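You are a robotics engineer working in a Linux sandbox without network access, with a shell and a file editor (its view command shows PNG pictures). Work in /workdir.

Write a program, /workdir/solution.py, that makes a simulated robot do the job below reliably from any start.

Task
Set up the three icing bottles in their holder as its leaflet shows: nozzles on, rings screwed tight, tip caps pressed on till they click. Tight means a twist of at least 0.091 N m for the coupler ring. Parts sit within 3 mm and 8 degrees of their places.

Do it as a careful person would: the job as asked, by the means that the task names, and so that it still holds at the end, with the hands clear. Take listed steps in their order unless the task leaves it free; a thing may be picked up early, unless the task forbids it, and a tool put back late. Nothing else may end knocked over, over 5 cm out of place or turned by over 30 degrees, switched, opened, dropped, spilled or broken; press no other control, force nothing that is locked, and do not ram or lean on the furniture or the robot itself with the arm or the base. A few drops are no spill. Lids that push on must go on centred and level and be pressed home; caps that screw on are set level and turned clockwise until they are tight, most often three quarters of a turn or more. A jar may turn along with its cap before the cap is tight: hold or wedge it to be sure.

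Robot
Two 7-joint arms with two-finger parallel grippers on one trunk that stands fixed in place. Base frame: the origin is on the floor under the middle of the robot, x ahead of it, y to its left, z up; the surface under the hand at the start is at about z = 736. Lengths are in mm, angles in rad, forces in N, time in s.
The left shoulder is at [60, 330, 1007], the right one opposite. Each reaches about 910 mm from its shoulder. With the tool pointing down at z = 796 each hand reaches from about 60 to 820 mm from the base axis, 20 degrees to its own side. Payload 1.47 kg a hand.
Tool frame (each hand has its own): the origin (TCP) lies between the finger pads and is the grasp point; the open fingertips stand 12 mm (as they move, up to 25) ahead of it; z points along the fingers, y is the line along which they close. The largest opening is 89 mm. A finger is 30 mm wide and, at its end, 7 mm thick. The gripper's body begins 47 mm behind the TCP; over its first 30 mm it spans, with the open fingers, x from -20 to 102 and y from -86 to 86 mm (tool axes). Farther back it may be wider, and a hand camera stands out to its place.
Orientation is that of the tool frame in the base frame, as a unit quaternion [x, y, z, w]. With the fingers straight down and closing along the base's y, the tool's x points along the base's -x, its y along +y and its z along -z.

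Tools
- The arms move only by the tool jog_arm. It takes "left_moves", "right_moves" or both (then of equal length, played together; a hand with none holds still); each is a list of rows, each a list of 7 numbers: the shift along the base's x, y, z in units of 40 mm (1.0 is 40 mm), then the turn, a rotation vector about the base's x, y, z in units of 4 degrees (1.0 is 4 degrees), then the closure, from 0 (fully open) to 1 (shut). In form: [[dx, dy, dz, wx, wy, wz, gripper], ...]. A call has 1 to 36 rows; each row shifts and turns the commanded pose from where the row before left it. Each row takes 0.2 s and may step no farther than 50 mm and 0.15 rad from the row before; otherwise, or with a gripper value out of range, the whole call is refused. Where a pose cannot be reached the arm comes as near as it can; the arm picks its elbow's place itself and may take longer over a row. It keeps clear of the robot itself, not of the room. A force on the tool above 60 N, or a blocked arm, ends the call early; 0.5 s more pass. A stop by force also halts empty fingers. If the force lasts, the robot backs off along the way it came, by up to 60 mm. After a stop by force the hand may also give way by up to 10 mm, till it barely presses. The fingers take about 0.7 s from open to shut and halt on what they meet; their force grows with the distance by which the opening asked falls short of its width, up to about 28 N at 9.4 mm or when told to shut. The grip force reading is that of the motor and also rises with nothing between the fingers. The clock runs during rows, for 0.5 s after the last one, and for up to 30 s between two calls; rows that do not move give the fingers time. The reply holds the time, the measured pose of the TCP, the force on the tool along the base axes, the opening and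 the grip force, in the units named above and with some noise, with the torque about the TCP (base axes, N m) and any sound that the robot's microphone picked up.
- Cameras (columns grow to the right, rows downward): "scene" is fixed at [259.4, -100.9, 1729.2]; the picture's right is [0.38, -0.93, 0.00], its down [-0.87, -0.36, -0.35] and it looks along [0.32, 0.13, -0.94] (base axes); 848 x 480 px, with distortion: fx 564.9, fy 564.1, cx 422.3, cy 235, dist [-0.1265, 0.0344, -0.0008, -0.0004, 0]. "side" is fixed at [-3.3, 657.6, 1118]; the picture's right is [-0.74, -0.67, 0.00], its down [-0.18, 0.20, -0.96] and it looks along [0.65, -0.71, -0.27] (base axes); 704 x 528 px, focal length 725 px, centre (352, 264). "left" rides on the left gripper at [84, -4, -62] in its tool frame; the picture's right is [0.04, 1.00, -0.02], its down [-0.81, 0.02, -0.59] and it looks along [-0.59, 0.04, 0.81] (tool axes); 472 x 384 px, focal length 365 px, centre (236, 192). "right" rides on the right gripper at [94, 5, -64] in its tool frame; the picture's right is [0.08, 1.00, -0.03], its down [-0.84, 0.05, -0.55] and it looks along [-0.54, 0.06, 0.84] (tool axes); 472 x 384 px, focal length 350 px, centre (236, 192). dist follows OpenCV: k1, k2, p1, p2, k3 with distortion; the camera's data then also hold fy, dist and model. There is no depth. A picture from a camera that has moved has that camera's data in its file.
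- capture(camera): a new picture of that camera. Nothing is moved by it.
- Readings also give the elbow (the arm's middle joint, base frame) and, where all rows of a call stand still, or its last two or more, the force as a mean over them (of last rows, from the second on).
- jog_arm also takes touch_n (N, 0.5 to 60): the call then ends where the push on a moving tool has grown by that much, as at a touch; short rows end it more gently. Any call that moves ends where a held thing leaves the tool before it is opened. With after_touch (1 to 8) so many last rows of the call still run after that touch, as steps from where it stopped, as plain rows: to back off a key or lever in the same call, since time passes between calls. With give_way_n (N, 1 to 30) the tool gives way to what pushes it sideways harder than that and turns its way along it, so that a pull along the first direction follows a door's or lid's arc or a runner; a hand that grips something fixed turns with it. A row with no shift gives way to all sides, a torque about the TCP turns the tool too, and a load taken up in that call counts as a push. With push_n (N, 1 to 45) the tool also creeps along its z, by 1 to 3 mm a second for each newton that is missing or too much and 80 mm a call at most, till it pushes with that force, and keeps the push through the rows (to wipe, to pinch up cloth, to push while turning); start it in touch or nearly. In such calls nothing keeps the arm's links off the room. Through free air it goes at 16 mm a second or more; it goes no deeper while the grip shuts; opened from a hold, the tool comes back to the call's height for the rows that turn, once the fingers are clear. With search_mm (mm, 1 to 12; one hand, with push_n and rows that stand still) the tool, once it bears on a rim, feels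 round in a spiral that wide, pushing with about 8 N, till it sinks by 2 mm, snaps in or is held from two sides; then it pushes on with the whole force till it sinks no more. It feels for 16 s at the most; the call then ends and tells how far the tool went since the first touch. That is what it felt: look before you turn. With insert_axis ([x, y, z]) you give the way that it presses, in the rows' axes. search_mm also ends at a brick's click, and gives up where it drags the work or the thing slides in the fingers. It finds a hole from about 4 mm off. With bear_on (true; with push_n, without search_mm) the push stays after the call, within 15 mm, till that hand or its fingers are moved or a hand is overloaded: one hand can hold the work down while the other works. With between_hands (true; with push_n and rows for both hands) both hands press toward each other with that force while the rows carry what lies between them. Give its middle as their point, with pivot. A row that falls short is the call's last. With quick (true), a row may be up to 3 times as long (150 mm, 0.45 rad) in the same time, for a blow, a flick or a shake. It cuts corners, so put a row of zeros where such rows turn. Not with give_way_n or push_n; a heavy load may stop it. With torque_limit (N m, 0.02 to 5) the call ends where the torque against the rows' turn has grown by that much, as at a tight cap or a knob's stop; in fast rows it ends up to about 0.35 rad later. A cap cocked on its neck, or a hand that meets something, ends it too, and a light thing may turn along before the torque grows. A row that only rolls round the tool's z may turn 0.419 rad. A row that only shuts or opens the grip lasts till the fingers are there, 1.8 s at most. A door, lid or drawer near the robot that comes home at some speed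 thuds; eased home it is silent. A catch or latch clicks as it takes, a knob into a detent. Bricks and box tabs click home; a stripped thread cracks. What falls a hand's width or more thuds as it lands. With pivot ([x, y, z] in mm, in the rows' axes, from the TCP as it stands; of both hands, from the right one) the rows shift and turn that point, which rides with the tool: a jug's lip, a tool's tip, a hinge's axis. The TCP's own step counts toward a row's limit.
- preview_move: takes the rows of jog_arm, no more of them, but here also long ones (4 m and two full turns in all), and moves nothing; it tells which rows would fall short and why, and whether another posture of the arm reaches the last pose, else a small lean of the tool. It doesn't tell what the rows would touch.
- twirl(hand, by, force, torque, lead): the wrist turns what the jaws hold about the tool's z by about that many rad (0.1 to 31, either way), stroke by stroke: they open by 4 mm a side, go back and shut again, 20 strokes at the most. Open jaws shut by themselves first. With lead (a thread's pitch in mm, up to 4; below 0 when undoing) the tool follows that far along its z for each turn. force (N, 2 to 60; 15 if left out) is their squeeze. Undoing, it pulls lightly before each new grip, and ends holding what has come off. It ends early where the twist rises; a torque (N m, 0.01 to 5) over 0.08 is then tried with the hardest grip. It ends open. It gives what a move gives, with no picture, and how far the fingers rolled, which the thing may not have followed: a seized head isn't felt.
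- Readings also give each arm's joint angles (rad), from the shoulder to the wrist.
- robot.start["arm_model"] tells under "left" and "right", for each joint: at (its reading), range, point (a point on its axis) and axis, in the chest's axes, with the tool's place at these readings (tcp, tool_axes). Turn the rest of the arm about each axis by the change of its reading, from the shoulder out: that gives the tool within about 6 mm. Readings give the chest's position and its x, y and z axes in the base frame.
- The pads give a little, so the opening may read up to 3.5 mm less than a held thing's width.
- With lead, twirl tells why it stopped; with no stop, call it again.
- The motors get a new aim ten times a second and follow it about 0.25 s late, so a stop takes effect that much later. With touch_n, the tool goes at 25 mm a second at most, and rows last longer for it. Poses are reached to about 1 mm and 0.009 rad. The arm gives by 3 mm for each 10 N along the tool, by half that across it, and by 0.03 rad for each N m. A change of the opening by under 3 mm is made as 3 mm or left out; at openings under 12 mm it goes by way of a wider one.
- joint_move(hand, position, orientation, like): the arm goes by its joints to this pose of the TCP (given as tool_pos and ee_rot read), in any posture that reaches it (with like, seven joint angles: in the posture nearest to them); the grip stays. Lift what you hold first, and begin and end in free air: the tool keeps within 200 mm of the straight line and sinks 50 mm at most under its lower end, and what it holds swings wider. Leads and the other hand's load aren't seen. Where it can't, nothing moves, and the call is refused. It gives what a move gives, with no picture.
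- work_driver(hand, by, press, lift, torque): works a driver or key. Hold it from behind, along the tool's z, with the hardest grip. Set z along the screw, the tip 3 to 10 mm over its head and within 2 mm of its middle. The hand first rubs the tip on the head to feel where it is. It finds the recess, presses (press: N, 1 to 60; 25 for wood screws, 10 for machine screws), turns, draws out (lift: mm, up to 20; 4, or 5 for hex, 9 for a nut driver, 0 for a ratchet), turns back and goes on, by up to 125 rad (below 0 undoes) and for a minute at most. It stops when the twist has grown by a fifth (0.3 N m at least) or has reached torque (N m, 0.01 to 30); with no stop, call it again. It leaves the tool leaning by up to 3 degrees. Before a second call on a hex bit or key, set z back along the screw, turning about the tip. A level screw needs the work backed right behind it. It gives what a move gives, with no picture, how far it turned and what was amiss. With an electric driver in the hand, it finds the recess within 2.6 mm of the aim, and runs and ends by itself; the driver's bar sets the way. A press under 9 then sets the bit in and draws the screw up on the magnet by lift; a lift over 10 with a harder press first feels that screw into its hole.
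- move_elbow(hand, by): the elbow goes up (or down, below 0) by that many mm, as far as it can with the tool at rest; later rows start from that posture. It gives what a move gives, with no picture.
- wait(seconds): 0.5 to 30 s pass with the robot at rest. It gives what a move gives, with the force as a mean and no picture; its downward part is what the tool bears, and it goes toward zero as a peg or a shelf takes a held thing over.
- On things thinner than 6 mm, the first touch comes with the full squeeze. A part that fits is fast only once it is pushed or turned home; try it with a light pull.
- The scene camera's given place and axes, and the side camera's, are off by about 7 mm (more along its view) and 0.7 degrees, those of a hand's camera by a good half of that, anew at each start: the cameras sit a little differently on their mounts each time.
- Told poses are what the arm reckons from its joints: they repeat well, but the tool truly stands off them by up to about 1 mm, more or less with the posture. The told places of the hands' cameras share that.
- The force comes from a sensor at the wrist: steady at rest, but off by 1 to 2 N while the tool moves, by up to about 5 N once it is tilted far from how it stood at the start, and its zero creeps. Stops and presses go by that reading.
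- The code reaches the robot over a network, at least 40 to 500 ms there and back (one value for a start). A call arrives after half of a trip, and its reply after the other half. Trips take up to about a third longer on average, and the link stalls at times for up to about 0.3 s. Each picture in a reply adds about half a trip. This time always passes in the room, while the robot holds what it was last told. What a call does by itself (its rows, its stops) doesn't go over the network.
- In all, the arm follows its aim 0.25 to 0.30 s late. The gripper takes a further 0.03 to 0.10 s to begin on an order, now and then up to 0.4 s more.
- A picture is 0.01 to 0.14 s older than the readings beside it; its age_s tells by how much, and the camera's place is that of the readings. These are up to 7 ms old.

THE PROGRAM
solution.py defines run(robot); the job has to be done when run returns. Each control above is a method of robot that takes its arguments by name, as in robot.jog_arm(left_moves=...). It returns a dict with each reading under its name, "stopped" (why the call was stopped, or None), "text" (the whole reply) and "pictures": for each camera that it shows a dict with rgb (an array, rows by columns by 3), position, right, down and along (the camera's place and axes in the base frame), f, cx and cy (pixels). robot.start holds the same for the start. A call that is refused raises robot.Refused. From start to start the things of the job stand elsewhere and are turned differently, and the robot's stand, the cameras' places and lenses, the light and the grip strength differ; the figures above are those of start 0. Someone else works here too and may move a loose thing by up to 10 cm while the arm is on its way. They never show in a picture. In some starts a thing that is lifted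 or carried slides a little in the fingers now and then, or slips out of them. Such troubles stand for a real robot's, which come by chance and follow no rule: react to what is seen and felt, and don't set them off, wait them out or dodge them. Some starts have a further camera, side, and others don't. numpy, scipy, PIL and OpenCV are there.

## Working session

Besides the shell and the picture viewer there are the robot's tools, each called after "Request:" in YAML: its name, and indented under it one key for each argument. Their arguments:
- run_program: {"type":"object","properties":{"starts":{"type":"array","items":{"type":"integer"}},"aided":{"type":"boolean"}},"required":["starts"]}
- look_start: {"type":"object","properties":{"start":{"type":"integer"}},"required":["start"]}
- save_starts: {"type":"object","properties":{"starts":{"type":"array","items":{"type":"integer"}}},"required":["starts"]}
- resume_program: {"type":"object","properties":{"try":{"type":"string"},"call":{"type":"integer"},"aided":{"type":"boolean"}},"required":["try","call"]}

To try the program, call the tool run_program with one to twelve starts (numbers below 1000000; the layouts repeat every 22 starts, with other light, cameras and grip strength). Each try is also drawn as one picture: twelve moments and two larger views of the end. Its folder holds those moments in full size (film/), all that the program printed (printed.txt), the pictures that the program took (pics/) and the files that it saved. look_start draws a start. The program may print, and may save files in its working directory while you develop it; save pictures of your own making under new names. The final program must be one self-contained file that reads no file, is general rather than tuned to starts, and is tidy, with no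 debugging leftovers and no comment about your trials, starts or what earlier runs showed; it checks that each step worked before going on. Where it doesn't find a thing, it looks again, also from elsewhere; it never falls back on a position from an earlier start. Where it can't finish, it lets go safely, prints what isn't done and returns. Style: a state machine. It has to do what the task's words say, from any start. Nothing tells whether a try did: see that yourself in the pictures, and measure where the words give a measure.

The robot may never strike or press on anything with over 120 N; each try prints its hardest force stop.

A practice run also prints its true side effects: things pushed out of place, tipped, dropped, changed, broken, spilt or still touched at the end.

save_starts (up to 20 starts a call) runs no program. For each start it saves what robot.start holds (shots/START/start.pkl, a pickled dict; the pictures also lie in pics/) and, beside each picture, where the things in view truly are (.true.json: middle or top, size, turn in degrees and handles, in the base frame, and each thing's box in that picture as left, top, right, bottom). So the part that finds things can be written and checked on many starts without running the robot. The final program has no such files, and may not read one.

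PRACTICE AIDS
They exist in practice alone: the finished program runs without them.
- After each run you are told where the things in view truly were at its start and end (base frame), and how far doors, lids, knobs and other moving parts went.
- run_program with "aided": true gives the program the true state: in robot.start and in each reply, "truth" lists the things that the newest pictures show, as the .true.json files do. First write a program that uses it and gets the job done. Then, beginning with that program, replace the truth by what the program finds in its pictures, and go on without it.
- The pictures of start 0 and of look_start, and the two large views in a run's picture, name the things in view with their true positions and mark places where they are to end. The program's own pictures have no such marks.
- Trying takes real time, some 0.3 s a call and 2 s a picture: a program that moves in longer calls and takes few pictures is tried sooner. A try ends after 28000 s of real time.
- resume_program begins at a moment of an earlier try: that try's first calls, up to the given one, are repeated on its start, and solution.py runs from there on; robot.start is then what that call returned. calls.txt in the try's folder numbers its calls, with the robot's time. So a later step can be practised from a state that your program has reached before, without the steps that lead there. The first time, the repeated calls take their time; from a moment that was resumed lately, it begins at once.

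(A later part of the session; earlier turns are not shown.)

```bash
cd /workdir/dev; python3 build.py debug; wc -l src/*.py
```

```text
    15 src/00_header.py
   102 src/10_geometry.py
   160 src/20_solids.py
    75 src/25_kinds.py
   257 src/30_views.py
   162 src/40_finding.py
   149 src/45_world.py
    33 src/47_leaflet.py
    74 src/50_chain.py
   140 src/55_hand.py
   354 src/60_planner.py
   632 src/70_job.py
  2153 total
```

```bash
cd /workdir/dev; sed -n 1,420p src/70_job.py
```

```text
# ---------------------------------------------------------------------------------------------
# The job
# ---------------------------------------------------------------------------------------------

STACK = (BOTTLE_KIND, NOZZLE_KIND, RING_KIND, CAP_KIND)
SNUG, TIGHT, FIRM = 0.08, 0.12, 0.18  # twists in N m: at which to slow down, which is enough, and at which to stop
PITCH = 3.2
PRESSES = (12, 20, 28, 36, 45, 45)
ON_FOOT = freedom((4, 4, 1.5), (0, 0, 4))
SLIDING = freedom((4, 4, 0), (0, 0, 4))


class Stage(IntEnum):
    BOTTLE = 0
    NOZZLE = 1
    RING = 2
    SCREW = 3
    CAP = 4
    CLICK = 5
    DONE = 6


@dataclass(eq=False)
class Socket:
    """One place in the holder: what belongs there, and how far it has got."""
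    number: int
    colours: dict
    stack: list = field(default_factory=list)
    stage: Stage = Stage.BOTTLE
    turned: float = 0.0
    inspected: bool = False
    setbacks: Counter = field(default_factory=Counter)

    def __str__(self):
        lack = ("is not in the holder", "has no nozzle", "has no ring", "has a loose ring", "has no cap",
                "has a cap that has not clicked", "is complete")
        return f"the {self.colours[BOTTLE_KIND]} bottle {lack[self.stage]}"

    @property
    def flattest(self):
        """How far a hand may lean here. Nearly level hands see little, so they are the last resort."""
        return 55 if self.setbacks[self.stage] < 5 else 100

    def pop(self):
        self.stage = (Stage.BOTTLE, Stage.NOZZLE, Stage.RING, Stage.CAP)[len(self.stack) - 1]
        return self.stack.pop()


class Job:
    """The state machine. Each state is a method that returns the next state, or None at the end."""

    def __init__(self, robot):
        self.robot = robot
        self.hands = [Hand(robot, side) for side in ("left", "right")]
        self.hand = self.hands[0]      # the hand at work; the other one is at its rest
        self.scene = Camera()
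        self.lookout = None            # the hand that takes the overviews, if the scene camera is of no use
        self.world = self.planner = self.dots = None
        self.sockets, self.socket = [], None
        self.plan, self.holding, self.stuck = None, False, None
        self.clues, self.given_up = [], []
        self.holder_lost = False
        self.setbacks = 0

    def run(self):
        state = self.overview
        while state:
            try:
                state = state()
            except Setback as setback:
                print(f"{state.__name__}: {setback}")
                self.setbacks += 1
                if self.socket:
                    self.socket.setbacks[self.socket.stage] += 1
                state = self.recover if self.world and self.setbacks < (30 if self.sockets else 5) else self.finish

    # ----- states: getting to know the table

    def overview(self):
        for hand in self.hands:
            hand.grip(WIDEST)
        for self.lookout in (None, *self.hands):
            for hand in self.hands:
                hand.swing_to(hand.rest)
            chart = TableMap(self.wide_view(), USUAL_TABLE)
            (holder_score, holder), (paper_score, paper) = chart.find_holder(), chart.find_leaflet()
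            if holder_score > 0.4 and paper_score > 0.25:
                self.world = World(holder, replace(paper, solid=LEAFLET))
                self.world.take_in(chart)
                self.planner = Planner(self.hands, self.world)
                return self.calibrate
        raise Setback("the holder or the leaflet was not found")

    def calibrate(self):
        """Each hand learns how its camera sits from its own fingers and from three views of the holder."""
        world, holders = self.world, []
        ways = freedom((20, 20, 20), (0, 0, 5), growth=[[0.05] * 3], mount=(5, 0.5))
        for hand in self.hands[::-1]:
            target = apply(world.holder.frame, [0, 0, DOTS[0, 2]])
            views = [self.view_of(target, self.slant(hand, target, outward, sideways), [hand], spin, (length, 330))
                     for outward, sideways, spin, length in ((5, -25, -45, 280), (25, 0, 0, 230), (5, 25, 45, 280))]
            guess = holders[0] if holders else track(world.holder, views, ON_FOOT, reach=30)[1]
            holder = fit(guess, views, ways, (30, 20, 14, 9, 6, 4, 3, 2, 1.5, 1.5))
            if min(support(holder, [view]) for view in views) < 0.45 or not near(holder.pose, guess.pose, 25, 3):
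                hand.camera.mount = np.eye(4)
                raise Setback("the holder is not where the overview showed it")
            bare = world.chart.points[world.chart.depth(world.chart.bare) > 30]
            hand.camera.table = np.median(np.vstack([tint(v.colours(bare[v.shows(bare, v.screens)])) for v in views]), axis=0)
            holders.append(holder)
        world.holder = replace(holder, pose=moved(holder.pose, difference(holder.pose, holders[0].pose) / 2, holder.foot),
                               size=(holder.size + holders[0].size) / 2)
        self.dots = dot_colours(holder, views)
        if not self.lookout:
            fit(world.holder, [world.chart.view], freedom(mount=(8, 0.7)), (14, 12, 9, 6, 4, 3, 2))
        chart = TableMap(world.chart.view, world.table)
        world.leaflet.pose = (chart.find_leaflet()[1] or world.leaflet).pose
        world.take_in(chart)
        return self.read

    def read(self):
        """Reads from the leaflet which bottle, nozzle and cap belong to each of the holder's dots."""
        world = self.world
        sheet = world.leaflet.pose @ SHEET
        for sideways, downward in ((0, 0.3), (0.5, 0.6), (-0.5, 0.6)):
            direction = unit(sheet[:3, :3] @ [sideways, 0, -1] - downward * UP)
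            view = self.view_of(apply(sheet, [-22, 105, 0]), direction, self.hands, 150, (270, 320, 380))
            legend = read_leaflet(world.leaflet, view)
            if legend:
                legend[RING_KIND] = ("white",) * 3
                columns = [legend[HOLDER].index(dot) for dot in self.dots]
                self.sockets = [Socket(k, {kind: legend[kind][column] for kind in STACK}) for k, column in enumerate(columns)]
                world.parts = [Part(kind.solids[colour], None, world.holder.size, kind, colour)
                               for kind in (BOTTLE_KIND, CAP_KIND, RING_KIND, NOZZLE_KIND) for colour in sorted(legend[kind])]
                return self.search
        raise Setback("the leaflet could not be read")

    def search(self):
        """Finds the parts whose place is unknown: where they were lost, where an overview hints, and then all over."""
        world = self.world
        for places, thorough in ((self.clues, False), (self.hinted_places(), False), (self.clues, True),
                                 (self.hinted_places(), True), (lattice([400, -550], [800, 550], 220), False)):
            for place in places:
                centre = np.append(place[:2], world.table)
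                with suppress(NoView):
                    views = self.stereo(centre + 15 * UP, 60 * thorough)
                    world.boards = [fit(board, views, BOARD_WAYS, (7, 5, 3, 2), world.blockers([])) for board in world.boards]
                    for part in self.missing():
                        world.search(part, views, world.likely_places(part, views, centre, 220), thorough)
                if not self.missing():
                    break
            if not self.missing():
                break
        for part in self.missing():
            print(f"search: the {part} was not found")
            self.given_up.append(part)
        self.clues = []
        world.note_clutter()
        return self.choose

    def study(self):
        """Looks closely, from three sides, at a part that may not stand upright."""
        part = self.doubtful()[0]
        hand = min(self.hands, key=lambda hand: distance(part.middle, hand.chain.shoulder))
        outward, views = bearing(part.middle - hand.chain.shoulder), []
        for spin in np.sort(wrap(bearing(-part.axis) - outward + np.array([0, 120, 240]))):
            direction = apply(turn(z=outward + spin) @ turn(y=40), -UP)
            ranges = np.array([170, 210, 260]) + 1.5 * part.solid.radius
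            with suppress(NoView):
                views.append(self.view_of(part.middle, direction, [hand], spin, ranges, height=50))
        views = [view for view in views if view.shows(part.corners, self.world.blockers([part])).mean() > 0.5]
        place = np.append(part.middle[:2], self.world.ground(part.middle[None]))
        if len(views) > 1 and not any(self.world.search(part, views, [place], thorough) for thorough in (False, True)):
            self.forget(part)
            raise Setback(f"the {part} is not where it seemed to be")
        part.doubtful = False
        return self.choose

    def relocate(self):
        """Finds the holder again after it has been moved."""
        world = self.world
        self.park()
        chart = TableMap(self.wide_view(), world.table)
        world.move_holder(chart.find_holder(world.holder)[1] or world.holder, self.stacked())
        views = self.stereo(world.holder.middle)
        score, holder = track(world.holder, views, SLIDING, world.blockers([world.holder]), reach=25)
        if score < 0.4:
            raise Setback("the holder was not found again")
        world.move_holder(holder, self.stacked())
        world.take_in(chart)
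        self.holder_lost = False
        return self.choose

    # ----- states: bringing a part to its place

    def choose(self):
        """Takes the leaflet's steps in their order, and within a step the part that is best done now."""
        self.socket = None
        if self.holder_lost:
            return self.relocate
        if self.missing() or self.doubtful():
            return self.search if self.missing() else self.study
        due = [socket for socket in self.sockets if socket.stage < Stage.DONE and socket.setbacks[socket.stage] < 9]
        for socket in due:
            if socket.stage in (Stage.SCREW, Stage.CLICK):
                self.socket = socket
                return self.screw if socket.stage == Stage.SCREW else self.click
        pairs = [(socket, part) for socket in due for part in self.world.located(but=self.stacked())
                 if part.kind is STACK[len(socket.stack)] and part.colour == socket.colours[part.kind]]
        if not pairs:
            return self.inspect
        pairs = [(socket, part) for socket, part in pairs if socket.stage == min(other.stage for other, _ in pairs)]
        plans = [(socket, self.planner.direct(part, self.goal(socket), self.below(socket), socket.flattest))
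                 for socket, part in pairs]
        if not all(plan for _, plan in plans):
            stuck = [pair for pair in pairs if not any(plan and plan.part is pair[1] for _, plan in plans)]
            plans += [(socket, self.planner.indirect(part)) for socket, part in stuck]
        if not any(plan for _, plan in plans):
            self.socket, self.stuck = pairs[0]
            return self.nudge
        self.socket, self.plan = max((pair for pair in plans if pair[1]), key=lambda pair: pair[1].urgency)
        return self.take

    def nudge(self):
        """Pushes a part that can't be gripped as it lies a little way over the table."""
        part = self.stuck
        try:
            hand, (above, beside, _, end) = self.planner.shove(part)
            self.use(hand).grip(0)
            Space(hand, self.world, 0).travel(above)
        finally:
            self.forget(part)
        if hand.feel(beside, 4, beside[:3, 2]) or hand.feel(end, 4):
            raise Setback(f"the {part} could not be pushed aside")
        self.socket.setbacks[self.socket.stage] += 1
        hand.move(beside)
        hand.move(above)
        return self.choose

    def take(self):
        plan, part = self.plan, self.plan.part
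        hand = self.use(plan.hand)
        hand.grip(plan.opening)
        Space(hand, self.world, plan.opening).travel(approach(part, part.pose @ inv(plan.hold))[0])
        ways = freedom((4, 4, 2), (8, 8, 0)) if 6 < part.tilt < 45 else ON_FOOT
        for number in (1, 2):
            score, found = track(part, [hand.look()], ways, self.world.blockers([part]), reach=8 if number == 1 else 2)
            if score < 0.33 or distance(found.middle, part.middle) > 6:
                self.forget(part)
                raise Setback(f"the {part} is not where it was")
            part.pose = found.pose
            goal = approach(part, part.pose @ inv(plan.hold))[number]
            if hand.feel(goal, 5, goal[:3, 2]):
                if number == 1 or distance(hand.tool[:3, 3], goal[:3, 3]) > 3:
                    self.forget(part)
                    raise Setback(f"the fingers met something on their way to the {part}")
                hand.rise(2.5)
        hand.grip(0)
        if not self.grips(part):
            self.forget(part)
            raise Setback(f"the fingers closed to {hand.opening:.0f} mm, which is not the width of the {part}")
        self.holding = True
        plan.hold, plan.view = shift(*(inv(hand.tool) @ goal)[:3, 3] * [1, 0, 1]) @ plan.hold, hand.look()
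        if hand.rise(45) or not self.grips(part):
            raise Setback(f"the {part} did not come up")
        return self.put_on if plan.stopover is None else self.put_aside

    def put_aside(self):
        """Puts the held part on the table, to be taken again with another grip."""
        plan, hand = self.plan, self.hand
        with suppress(Setback):
            self.find_load(hand.look())
        stopover = self.planner.set_aside([plan], [STANDING, LYING, INVERTED])
        if stopover is None:
            raise Setback(f"there is no place to put the {plan.part} down")
        tool = stopover.stopover @ inv(plan.hold)
        self.carry(shift(z=40) @ tool)
        hand.feel(shift(z=-50) @ tool, 4)
        self.let_go()
        plan.part.pose = stopover.stopover
        self.forget(plan.part)
        self.socket.setbacks[self.socket.stage] += 1
        hand.move(hand.tool @ shift(z=-40))
        hand.rise(70)
        return self.choose

    def put_on(self):
        plan, hand, socket, part = self.plan, self.hand, self.socket, self.plan.part
        spin = self.hover()
        for number in range(3):
            view = hand.look()
            slid = self.find_load(view)
            self.find_base(socket, [view])
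            if slid:
                spin = self.hover()
            _, above, seat = delivery(plan.load, self.goal(socket) @ spin)
            if number == 2 or near(hand.tool, above, 4, 3):
                break
            hand.move(above)
        hand.heard = ""
        self.lower(seat)
        if part.kind is CAP_KIND:
            self.press()
        high, above, _ = delivery(plan.load, hand.tool @ plan.hold)
        self.let_go()
        self.note_seated()
        hand.move(above)
        hand.move(high)
        return self.check

    def check(self):
        """Makes sure that the socket's top part sits in its place. Looks again from elsewhere before it doubts that."""
        socket, part = self.socket, self.socket.stack[-1]
        for again in (False, True):
            views = self.stereo(part.middle) if again else [self.hand.look()]
            if again:
                self.find_base(socket, views)
            score, found = track(part, views, freedom((3, 3, 1 + 3 * again), (4, 4, 3)), self.world.blockers([part]), 4)
            if score > 0.33 and distance(found.middle, part.middle) < 4 and found.tilt < 7:
                return self.choose
        socket.pop()
        if score > 0.5:
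            part.pose = found.pose
        else:
            self.forget(part)
        raise Setback(f"the {part} does not sit in its place")

    # ----- states: making a part fast

    def screw(self):
        socket, ring = self.socket, self.socket.stack[-1]
        hand, first, sweep = self.planner.strokes(ring, socket.stack)
        if hand is None:
            raise Setback("no hand can turn the ring")
        first = shift(*-ring.foot) @ first
        opening = RING_KIND.width * self.world.scale + PLAY
        self.use(hand).grip(opening)
        Space(hand, self.world, opening).travel(shift(*ring.foot) @ first @ OFF_RING)
        self.find_base(socket, [hand.look()])
        if hand.feel(shift(*ring.foot) @ first, 5, first[:3, 2]):
            raise Setback("the fingers met something on their way to the ring")
        home = socket.stack[0].foot[2] + RING_KIND.home * self.world.scale
        snug = False
        for _ in range(40):
            angle, pace, limit = (min(sweep, 40), 2, FIRM) if snug else (min(sweep, 280), 8, SNUG)
            stopped, twist = self.stroke(angle, pace, limit)
            ring.pose = shift(z=home + max(5.6 - PITCH * socket.turned / 360, 0) - ring.foot[2]) @ ring.pose
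            if snug and (stopped or twist > TIGHT):
                if socket.turned > 200 or socket.setbacks[Stage.SCREW] > 2:
                    break
                self.stroke(-min(self.rolled(first), 120), 6, 2 * FIRM)
                raise Setback("the ring jammed before it was down")
            if socket.turned > 1500 + 300 * socket.setbacks[Stage.SCREW]:
                raise Setback("the ring turns on without getting tight")
            hand.grip(opening)
            snug, back = stopped, self.rolled(first)
            if not snug or sweep - back < 40:
                change = difference(hand.tool, shift(*ring.foot) @ turn(z=-back) @ first) + [0, 0, 0, 0, 0, back]
                count = int(abs(back) / 8) + 1
                hand.jog([change / count] * count)
        else:
            raise Setback("the ring turns too stiffly")
        hand.grip(opening)
        ring.pose = shift(z=home - ring.foot[2]) @ ring.pose
        socket.stage = Stage.CAP
        hand.move(shift(z=5) @ hand.tool @ OFF_RING)
        return self.check

    def click(self):
        """Presses the cap home with the shut fingertips."""
        socket, cap = self.socket, self.socket.stack[-1]
        hand, (above, tool) = self.planner.poke(cap)
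        tool = shift(*-cap.foot) @ tool
        self.use(hand).grip(0)
        Space(hand, self.world, 0).travel(above)
        self.find_base(socket, [hand.look()])
        hand.heard = ""
        if hand.feel(shift(*cap.foot) @ shift(z=-9) @ tool, 4):
            self.press()
        if not self.clicked():
            socket.setbacks[Stage.CLICK] += 2
            raise Setback(f"the {cap} did not click")
        socket.stage = Stage.DONE
        hand.move(above)
        return self.check

    # ----- states: when something has gone wrong, and the end

    def recover(self):
        hand, plan = self.hand, self.plan
        hand.mishaps.append(hand.aim)
        if not self.holding:
            if hand.closure == 1:
                hand.grip(hand.opening + PLAY)
                hand.jog(hand.steps([hand.tool @ shift(z=-30)], 20))
            hand.rise(np.clip(self.world.table + 190 - hand.tool[2, 3], 0, 70))
            return self.choose if self.sockets else self.overview
        plan.setbacks += 1
        plan.part.pose = hand.tool @ plan.hold
        hand.rise(np.clip(self.world.table + 150 - plan.part.foot[2], 0, 50))
        if hand.opening < 4:
            self.let_go()
            if distance(plan.part.foot[:2], self.goal(self.socket)[:2, 3]) < 10:
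                self.note_seated()
                return self.check
            self.forget(plan.part)
            return self.choose
        if plan.setbacks > 6:
            return self.finish
        if self.grips(plan.part) and plan.stopover is None and plan.setbacks < 2 and not self.holder_lost:
            return self.put_on
        if not self.grips(plan.part) and plan.setbacks == 1:
            plan.hold = inv(hand.tool) @ shift(z=-0.8 * plan.part.solid.middle[2]) @ hand.tool @ plan.hold
        return self.put_aside

    def inspect(self):
        """Looks over the finished bottles once more."""
        for socket in self.sockets:
            if socket.stage == Stage.DONE and not socket.inspected:
                self.socket, socket.inspected = socket, True
                target = socket.stack[-1].middle
```

```bash
cd /workdir/dev; sed -n 420,640p src/70_job.py; cat src/55_hand.py
```

```text
                target = socket.stack[-1].middle
                self.view_of(target, self.slant(self.hand, target, 10, 35), self.hands, 70, (230, 280, 340))
                return self.check
        return self.finish

    def finish(self):
        try:
            if self.holding:
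                self.hand.feel(shift(z=self.world.table - self.hand.tool[2, 3]) @ self.hand.tool, 4)
                self.let_go()
                self.hand.rise(90)
            if self.world:
                self.park()
        except Setback as setback:
            print(f"finish: {setback}")
        undone = [str(socket) for socket in self.sockets if socket.stage != Stage.DONE]
        if undone or not self.sockets:
            print("Not done: " + ("; ".join(undone) or "no bottle has been set up") + ".")
        else:
            print("Done: the three bottles stand in the holder with their nozzles, tight rings and clicked caps.")

    # ----- what is known

    def stacked(self):
        return [part for socket in self.sockets for part in socket.stack]

    def missing(self):
        return [part for part in self.world.parts if part.pose is None and part not in self.given_up]

    def doubtful(self):
        return [part for part in self.world.located() if part.doubtful]

    def forget(self, part):
        self.clues.append(part.middle)
        part.pose = None

    def below(self, socket):
        return socket.stack or [self.world.holder]

    def goal(self, socket):
        """The pose in which the socket's next part is to be set down."""
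        if socket.stack:
            return socket.stack[0].pose @ shift(z=STACK[len(socket.stack)].seat * self.world.scale)
        return self.world.holder.pose @ shift(*SOCKETS[socket.number] * self.world.scale)

    def note_seated(self):
        socket, part = self.socket, self.plan.part
        part.pose = self.goal(socket)
        socket.stack.append(part)
        socket.stage = Stage.DONE if part.kind is CAP_KIND and self.clicked() else Stage(socket.stage + 1)
        socket.turned, socket.inspected = 0, False

    # ----- looking

    def wide_view(self):
        """A view of the whole table. Both hands are at their rest before and after it."""
        if self.lookout:
            self.lookout.swing_to(shift(450, self.lookout.rest[1, 3] / 8, 1170) @ pointing(0, 50))
            view = self.lookout.look()
            self.lookout.swing_to(self.lookout.rest)
            return view
        view = View(self.scene, self.robot.capture(camera="scene")["pictures"]["scene"])
        view.screens += [hand.body().swollen(10) for hand in self.hands]
        return view

    @staticmethod
    def slant(hand, target, outward, sideways, around=0):
        return apply(turn(z=bearing(target - hand.chain.shoulder) + around) @ turn(x=sideways) @ turn(y=-outward), -UP)

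    def view_of(self, target, direction, hands, spin, ranges, height=140):
        options = [(*self.planner.viewpoint(hand, target, direction, spin, ranges, height), hand) for hand in hands]
        _, pose, hand = min(options, key=lambda option: option[0] + 10 * (option[2] is not self.hand))
        if pose is None:
            raise NoView("there is no pose to look from")
        Space(self.use(hand), self.world, hand.opening).travel(pose)
        hand.grip(WIDEST)
        return hand.look()

    def stereo(self, target, around=0):
        hand = min(self.hands, key=lambda hand: distance(target, hand.chain.shoulder) - 80 * (hand is self.hand))
        return [self.view_of(target, self.slant(hand, target, 8, sideways, around), [hand], 0, (310, 360, 420))
                for sideways in (24, -24)]

    def hinted_places(self):
        """Places around which a new overview shows something like the missing parts."""
        world = self.world
        self.park()
        view = self.wide_view()
        world.take_in(TableMap(view, world.table))
        visited = []
        for _ in range(8):
            hints = []
            for part in self.missing():
                places = world.likely_places(part, [view], world.holder.foot, 650)
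                hints += [place for place in places if all(distance(place, centre) > 110 for centre in visited)][:1]
            if not hints:
                return
            group = max(([other for other in hints if distance(other, hint) < 150] for hint in hints), key=len)
            visited.append((np.min(group, axis=0) + np.max(group, axis=0)) / 2)
            yield visited[-1]

    def find_load(self, view):
        """Notes how the held part sits in the fingers now. Tells whether it has slid."""
        plan = self.plan
        score, load = find_load(plan.load, plan.view, view)
        if not self.grips(plan.part) or score < 0.2:
            raise Setback(f"the {plan.part} no longer sits in the fingers as it did")
        slid, plan.hold, plan.view = not near(plan.hold, load.pose, 5, 4), load.pose, view
        view.screens.append(load.at(view.tool @ load.pose).swollen(1))
        return slid

    def find_base(self, socket, views):
        """Notes exactly where the socket, or the bottle in it, stands now."""
        base = replace(joined(self.below(socket)))
        others = self.world.blockers(self.below(socket) + [self.plan.part] * self.holding)
        if all(view.outermost(base, view.lines(base, view.screens + others)[0]).sum() < 25 for view in views):
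            return
        score, found = track(base, views, ON_FOOT, others)
        if score < 0.33:
            self.holder_lost = True
            raise Setback("the holder is not where it was")
        found.pose[2, 3] = base.foot[2]
        if socket.stack:
            for part in socket.stack:
                part.pose = found.pose @ inv(base.pose) @ part.pose
        else:
            self.world.move_holder(found, self.stacked())

    # ----- moving

    def use(self, hand):
        if hand is not self.hand:
            self.park()
            self.hand = hand
        return hand

    def park(self):
        if not near(self.hand.tool, self.hand.rest, 10, 10):
            Space(self.hand, self.world, self.hand.opening).travel(self.hand.rest)

    def carry(self, goal):
        Space(self.hand, self.world, self.hand.opening, self.plan.load, [self.plan.part]).travel(goal)

    def hover(self):
        """Carries the held part to where its place can be seen. Gives how the part will be turned there."""
        plan, place = self.plan, self.goal(self.socket)
        goal = self.planner.place(plan, spins(plan.part, place), self.below(self.socket))[1]
        if goal is None or not plan.leaves_foot_free:
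            raise Setback(f"the {plan.part} can't reach its place in this grip")
        self.carry(delivery(plan.load, goal)[0])
        return inv(place) @ goal

    def lower(self, seat):
        """Lowers the held part into its seat. Where it comes to stand on a rim, it tries a little to each side."""
        hand, part = self.hand, self.plan.part
        for number in range(9):
            offset = apply(turn(z=137.5 * number), [(1.5 + 0.7 * part.kind.square) * number ** 0.35, 0, -12])
            touched = hand.feel(shift(*offset) @ seat, 4)
            short = hand.tool[2, 3] - seat[2, 3]
            if not touched or not self.grips(part):
                break
            if short < (8 if part.kind is BOTTLE_KIND else 2.8):
                return
            hand.rise(4)
        raise Setback(f"the {part} did not go into its seat ({short:+.0f} mm)")

    def grips(self, part):
        return self.hand.closure == 1 and -4.5 < self.hand.opening - part.kind.width * self.world.scale < 2.5

    def let_go(self):
        self.holding = False
        self.hand.grip(self.plan.opening)

    def rolled(self, start):
        """By how many degrees the hand stands turned clockwise from the start."""
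        return (20 - difference(start, self.hand.tool)[5]) % 360 - 20

    def stroke(self, angle, pace, limit):
        """Grips the ring and turns it clockwise. Tells whether the twist reached the limit, and by how much it grew."""
        hand = self.hand
        hand.grip(0)
        if not self.grips(self.socket.stack[-1]):
            raise Setback("the ring is not between the fingers")
        start, twist, count = hand.tool, hand.twist, int(abs(angle) / pace) + 1
        stop = hand.jog([np.array([0, 0, -PITCH / 360, 0, 0, -1]) * angle / count] * count, torque_limit=limit)
        self.socket.turned += self.rolled(start) if angle > 0 else angle
        if stop and "torque" not in stop:
            raise Setback(stop)
        return bool(stop), hand.twist - twist

    def clicked(self):
        return "snap" in self.hand.heard or "click" in self.hand.heard

    def press(self):
        """Pushes straight down, harder and harder, until a click is heard. Then it eases off."""
        hand = self.hand
        start, light = hand.tool, max(hand.push + 2, 1)
        aim = give = np.zeros(3)  # how far aside the hand aims, against the way that the arm gives for each newton
        for force in PRESSES:
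            stopped, aim = hand.bear_down(force, -give * force - aim), -give * force
            drift = difference(start, hand.tool)[:3] * [1, 1, 0]
            if stopped:
                aim = drift
            else:
                give = (drift - aim) / force
            if self.clicked() or not near(start, hand.tool, 9, 5):
                break
        if not stopped:
            hand.bear_down(light, -aim)


def run(robot):
    Job(robot).run()
WIDEST = 89.0
STILL = np.zeros(6)


class Setback(Exception):
    """A step did not work."""


class NoView(Setback):
    """A place can't be looked at."""


class Hand:
    """One arm with its gripper and camera."""

    def __init__(self, robot, side):
        self.robot, self.side, self.reading = robot, side, robot.start
        chest = shift(*robot.start["chest position"])
        chest[:3, :3] = Rotation.from_matrix(np.array(robot.start["chest axes"]).T).as_matrix()
        self.chain = Chain(robot.start["arm_model"][side], chest)
        self.rest = shift(*self.chain.shoulder) @ shift(220, np.copysign(70, self.chain.shoulder[1])) @ pointing(0)
        self.camera = Camera()
        self.closure, self.heard = 0.0, ""
        self.aim, self.mishaps = self.rest, []  # the pose last travelled to, and those after which something went wrong
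        picture = robot.start["pictures"].get(side) or robot.capture(camera=side)["pictures"][side]
        self.lens = inv(self.tool) @ View(self.camera, picture).told
        self.partner = self.body().at(self.rest).surface * [1, -1, 1]  # points on the other hand, at its rest

    @property
    def tool(self):
        pose = shift(*self.reading[self.side + "_tool_pos"])
        pose[:3, :3] = Rotation.from_quat(self.reading[self.side + "_ee_rot"]).as_matrix()
        return pose

    @property
    def joints(self):
        return np.array(self.reading[self.side + "_joint angles"])

    @property
    def opening(self):
        return self.reading[self.side + "_opening"]

    @property
    def push(self):
        """How hard the tool pushes down."""
        return self.reading[self.side + "_contact_force"][2]

    @property
    def twist(self):
        """How hard the tool twists clockwise."""
        return self.reading[self.side + "_moment"][2]

    def call(self, control, **arguments):
        """Runs one of the robot's controls. Gives the reason if it was stopped."""
        try:
            self.reading = control(**arguments)
        except self.robot.Refused as refusal:
            raise Setback(f"a move was refused ({refusal})") from refusal
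        self.heard += "".join(line for line in self.reading["text"].splitlines() if line.startswith("heard"))
        return self.reading["stopped"]

    def jog(self, steps, **stops):
        """Shifts and turns the tool by these steps, in mm and degrees. Gives the reason if it was stopped."""
        rows = [[*map(float, np.divide(step, [40, 40, 40, 4, 4, 4])), self.closure] for step in steps]
        for first in range(0, len(rows), 36):
            stop = self.call(self.robot.jog_arm, **{self.side + "_moves": rows[first:first + 36]}, **stops)
            if stop:
                return stop
        return None

    def steps(self, goals, length):
        """The steps that lead straight from goal to goal."""
        steps = []
        for start, goal in zip([self.tool] + goals, goals):
            change = difference(start, goal)
            count = int(max(norm(change[:3]) / length, norm(change[3:]) / 7)) + 1
            steps += [change / count] * count
        return steps

    def move(self, goal):
        """Goes straight through free air."""
        stop = self.jog(self.steps([goal], 30) + [STILL])
        if stop or not near(self.tool, goal, 12, 6):
            raise Setback(stop or f"the {self.side} hand fell short of its goal")

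    def feel(self, goal, force, direction=-UP):
        """Lines up with the goal, and goes there in this direction until something is touched. Tells whether it was."""
        lined_up = shift(*direction * (direction @ (self.tool - goal)[:3, 3])) @ goal
        stop = self.jog(self.steps([lined_up, goal], 4) + [STILL], touch_n=force)
        if not stop and not near(self.tool, goal, 5, 4):
            raise Setback(f"the {self.side} hand fell short of its goal")
        return bool(stop)

    def bear_down(self, force, aside):
        """Pushes straight down with this force while it aims this much farther aside. Gives the reason if it was stopped."""
        return self.jog([np.append(aside, [0, 0, 0]) * share for share in 0.3 * 0.7 ** np.arange(9)],
                        push_n=float(force), insert_axis=[0, 0, -1])

    def rise(self, by):
        return self.jog(self.steps([shift(z=by) @ self.tool], 20))

    def swing(self, joints):
        """Goes by the joints to this posture. If that is refused, the tool is led along the same way."""
        *way, goal = self.chain.forward(np.linspace(self.joints, joints, int(abs(joints - self.joints).max() / 0.08) + 2))[0][1:]
        try:
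            stop = self.call(self.robot.joint_move, hand=self.side, position=goal[:3, 3].tolist(), like=joints.tolist(),
                             orientation=Rotation.from_matrix(goal[:3, :3]).as_quat().tolist())
        except Setback:
            stop = self.jog(self.steps(way + [goal], 40))
        if stop:
            raise Setback(stop)

    def swing_to(self, goal):
        self.swing(self.chain.solve(goal[None])[0][0])

    def grip(self, opening):
        closure = float(np.clip(1 - opening / WIDEST, 0, 1))
        if closure != self.closure:
            self.closure = closure
            self.jog([STILL])

    def look(self):
        return View(self.camera, self.robot.capture(camera=self.side)["pictures"][self.side], self.tool, self.opening)

    def boxes(self, opening):
        """The low and high corners of boxes around the half of the hand with y > 0. The first two are the finger."""
        y, z = opening / 2, fingertip(opening)
        camera = apply(self.lens, [0, 0, -26]) * [1, 0, 1]
        return np.array([[[-15, y, z - 38], [15, y + 7.2, z]], [[-9, y, z - 38], [9, y + 11.5, z - 12]],
                         [[-16, y - 2, z - 52], [16, y + 26, z - 38]], [[-16, y, -95], [16, y + 42, z - 52]],
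                         [[-26, -55, -90], [26, 55, -48]], [[-38, -55, -160], [38, 55, -90]],
                         [[-60, -35, -125], [-30, 35, -83]], [camera - [18, 24, 18], camera + [18, 24, 18]],
                         [[30, -14, -130], [90, 14, -88]], [[-50, -50, -300], [50, 50, -160]]])

    def body(self):
        """The hand as a rough shape, where it stands."""
        corners = np.vstack([cuboid(low * [1, 0, 1] - high * [0, 1, 0], high) for low, high in self.boxes(self.opening)])
        return Thing(Solid([corners], spacing=15), self.tool)
```

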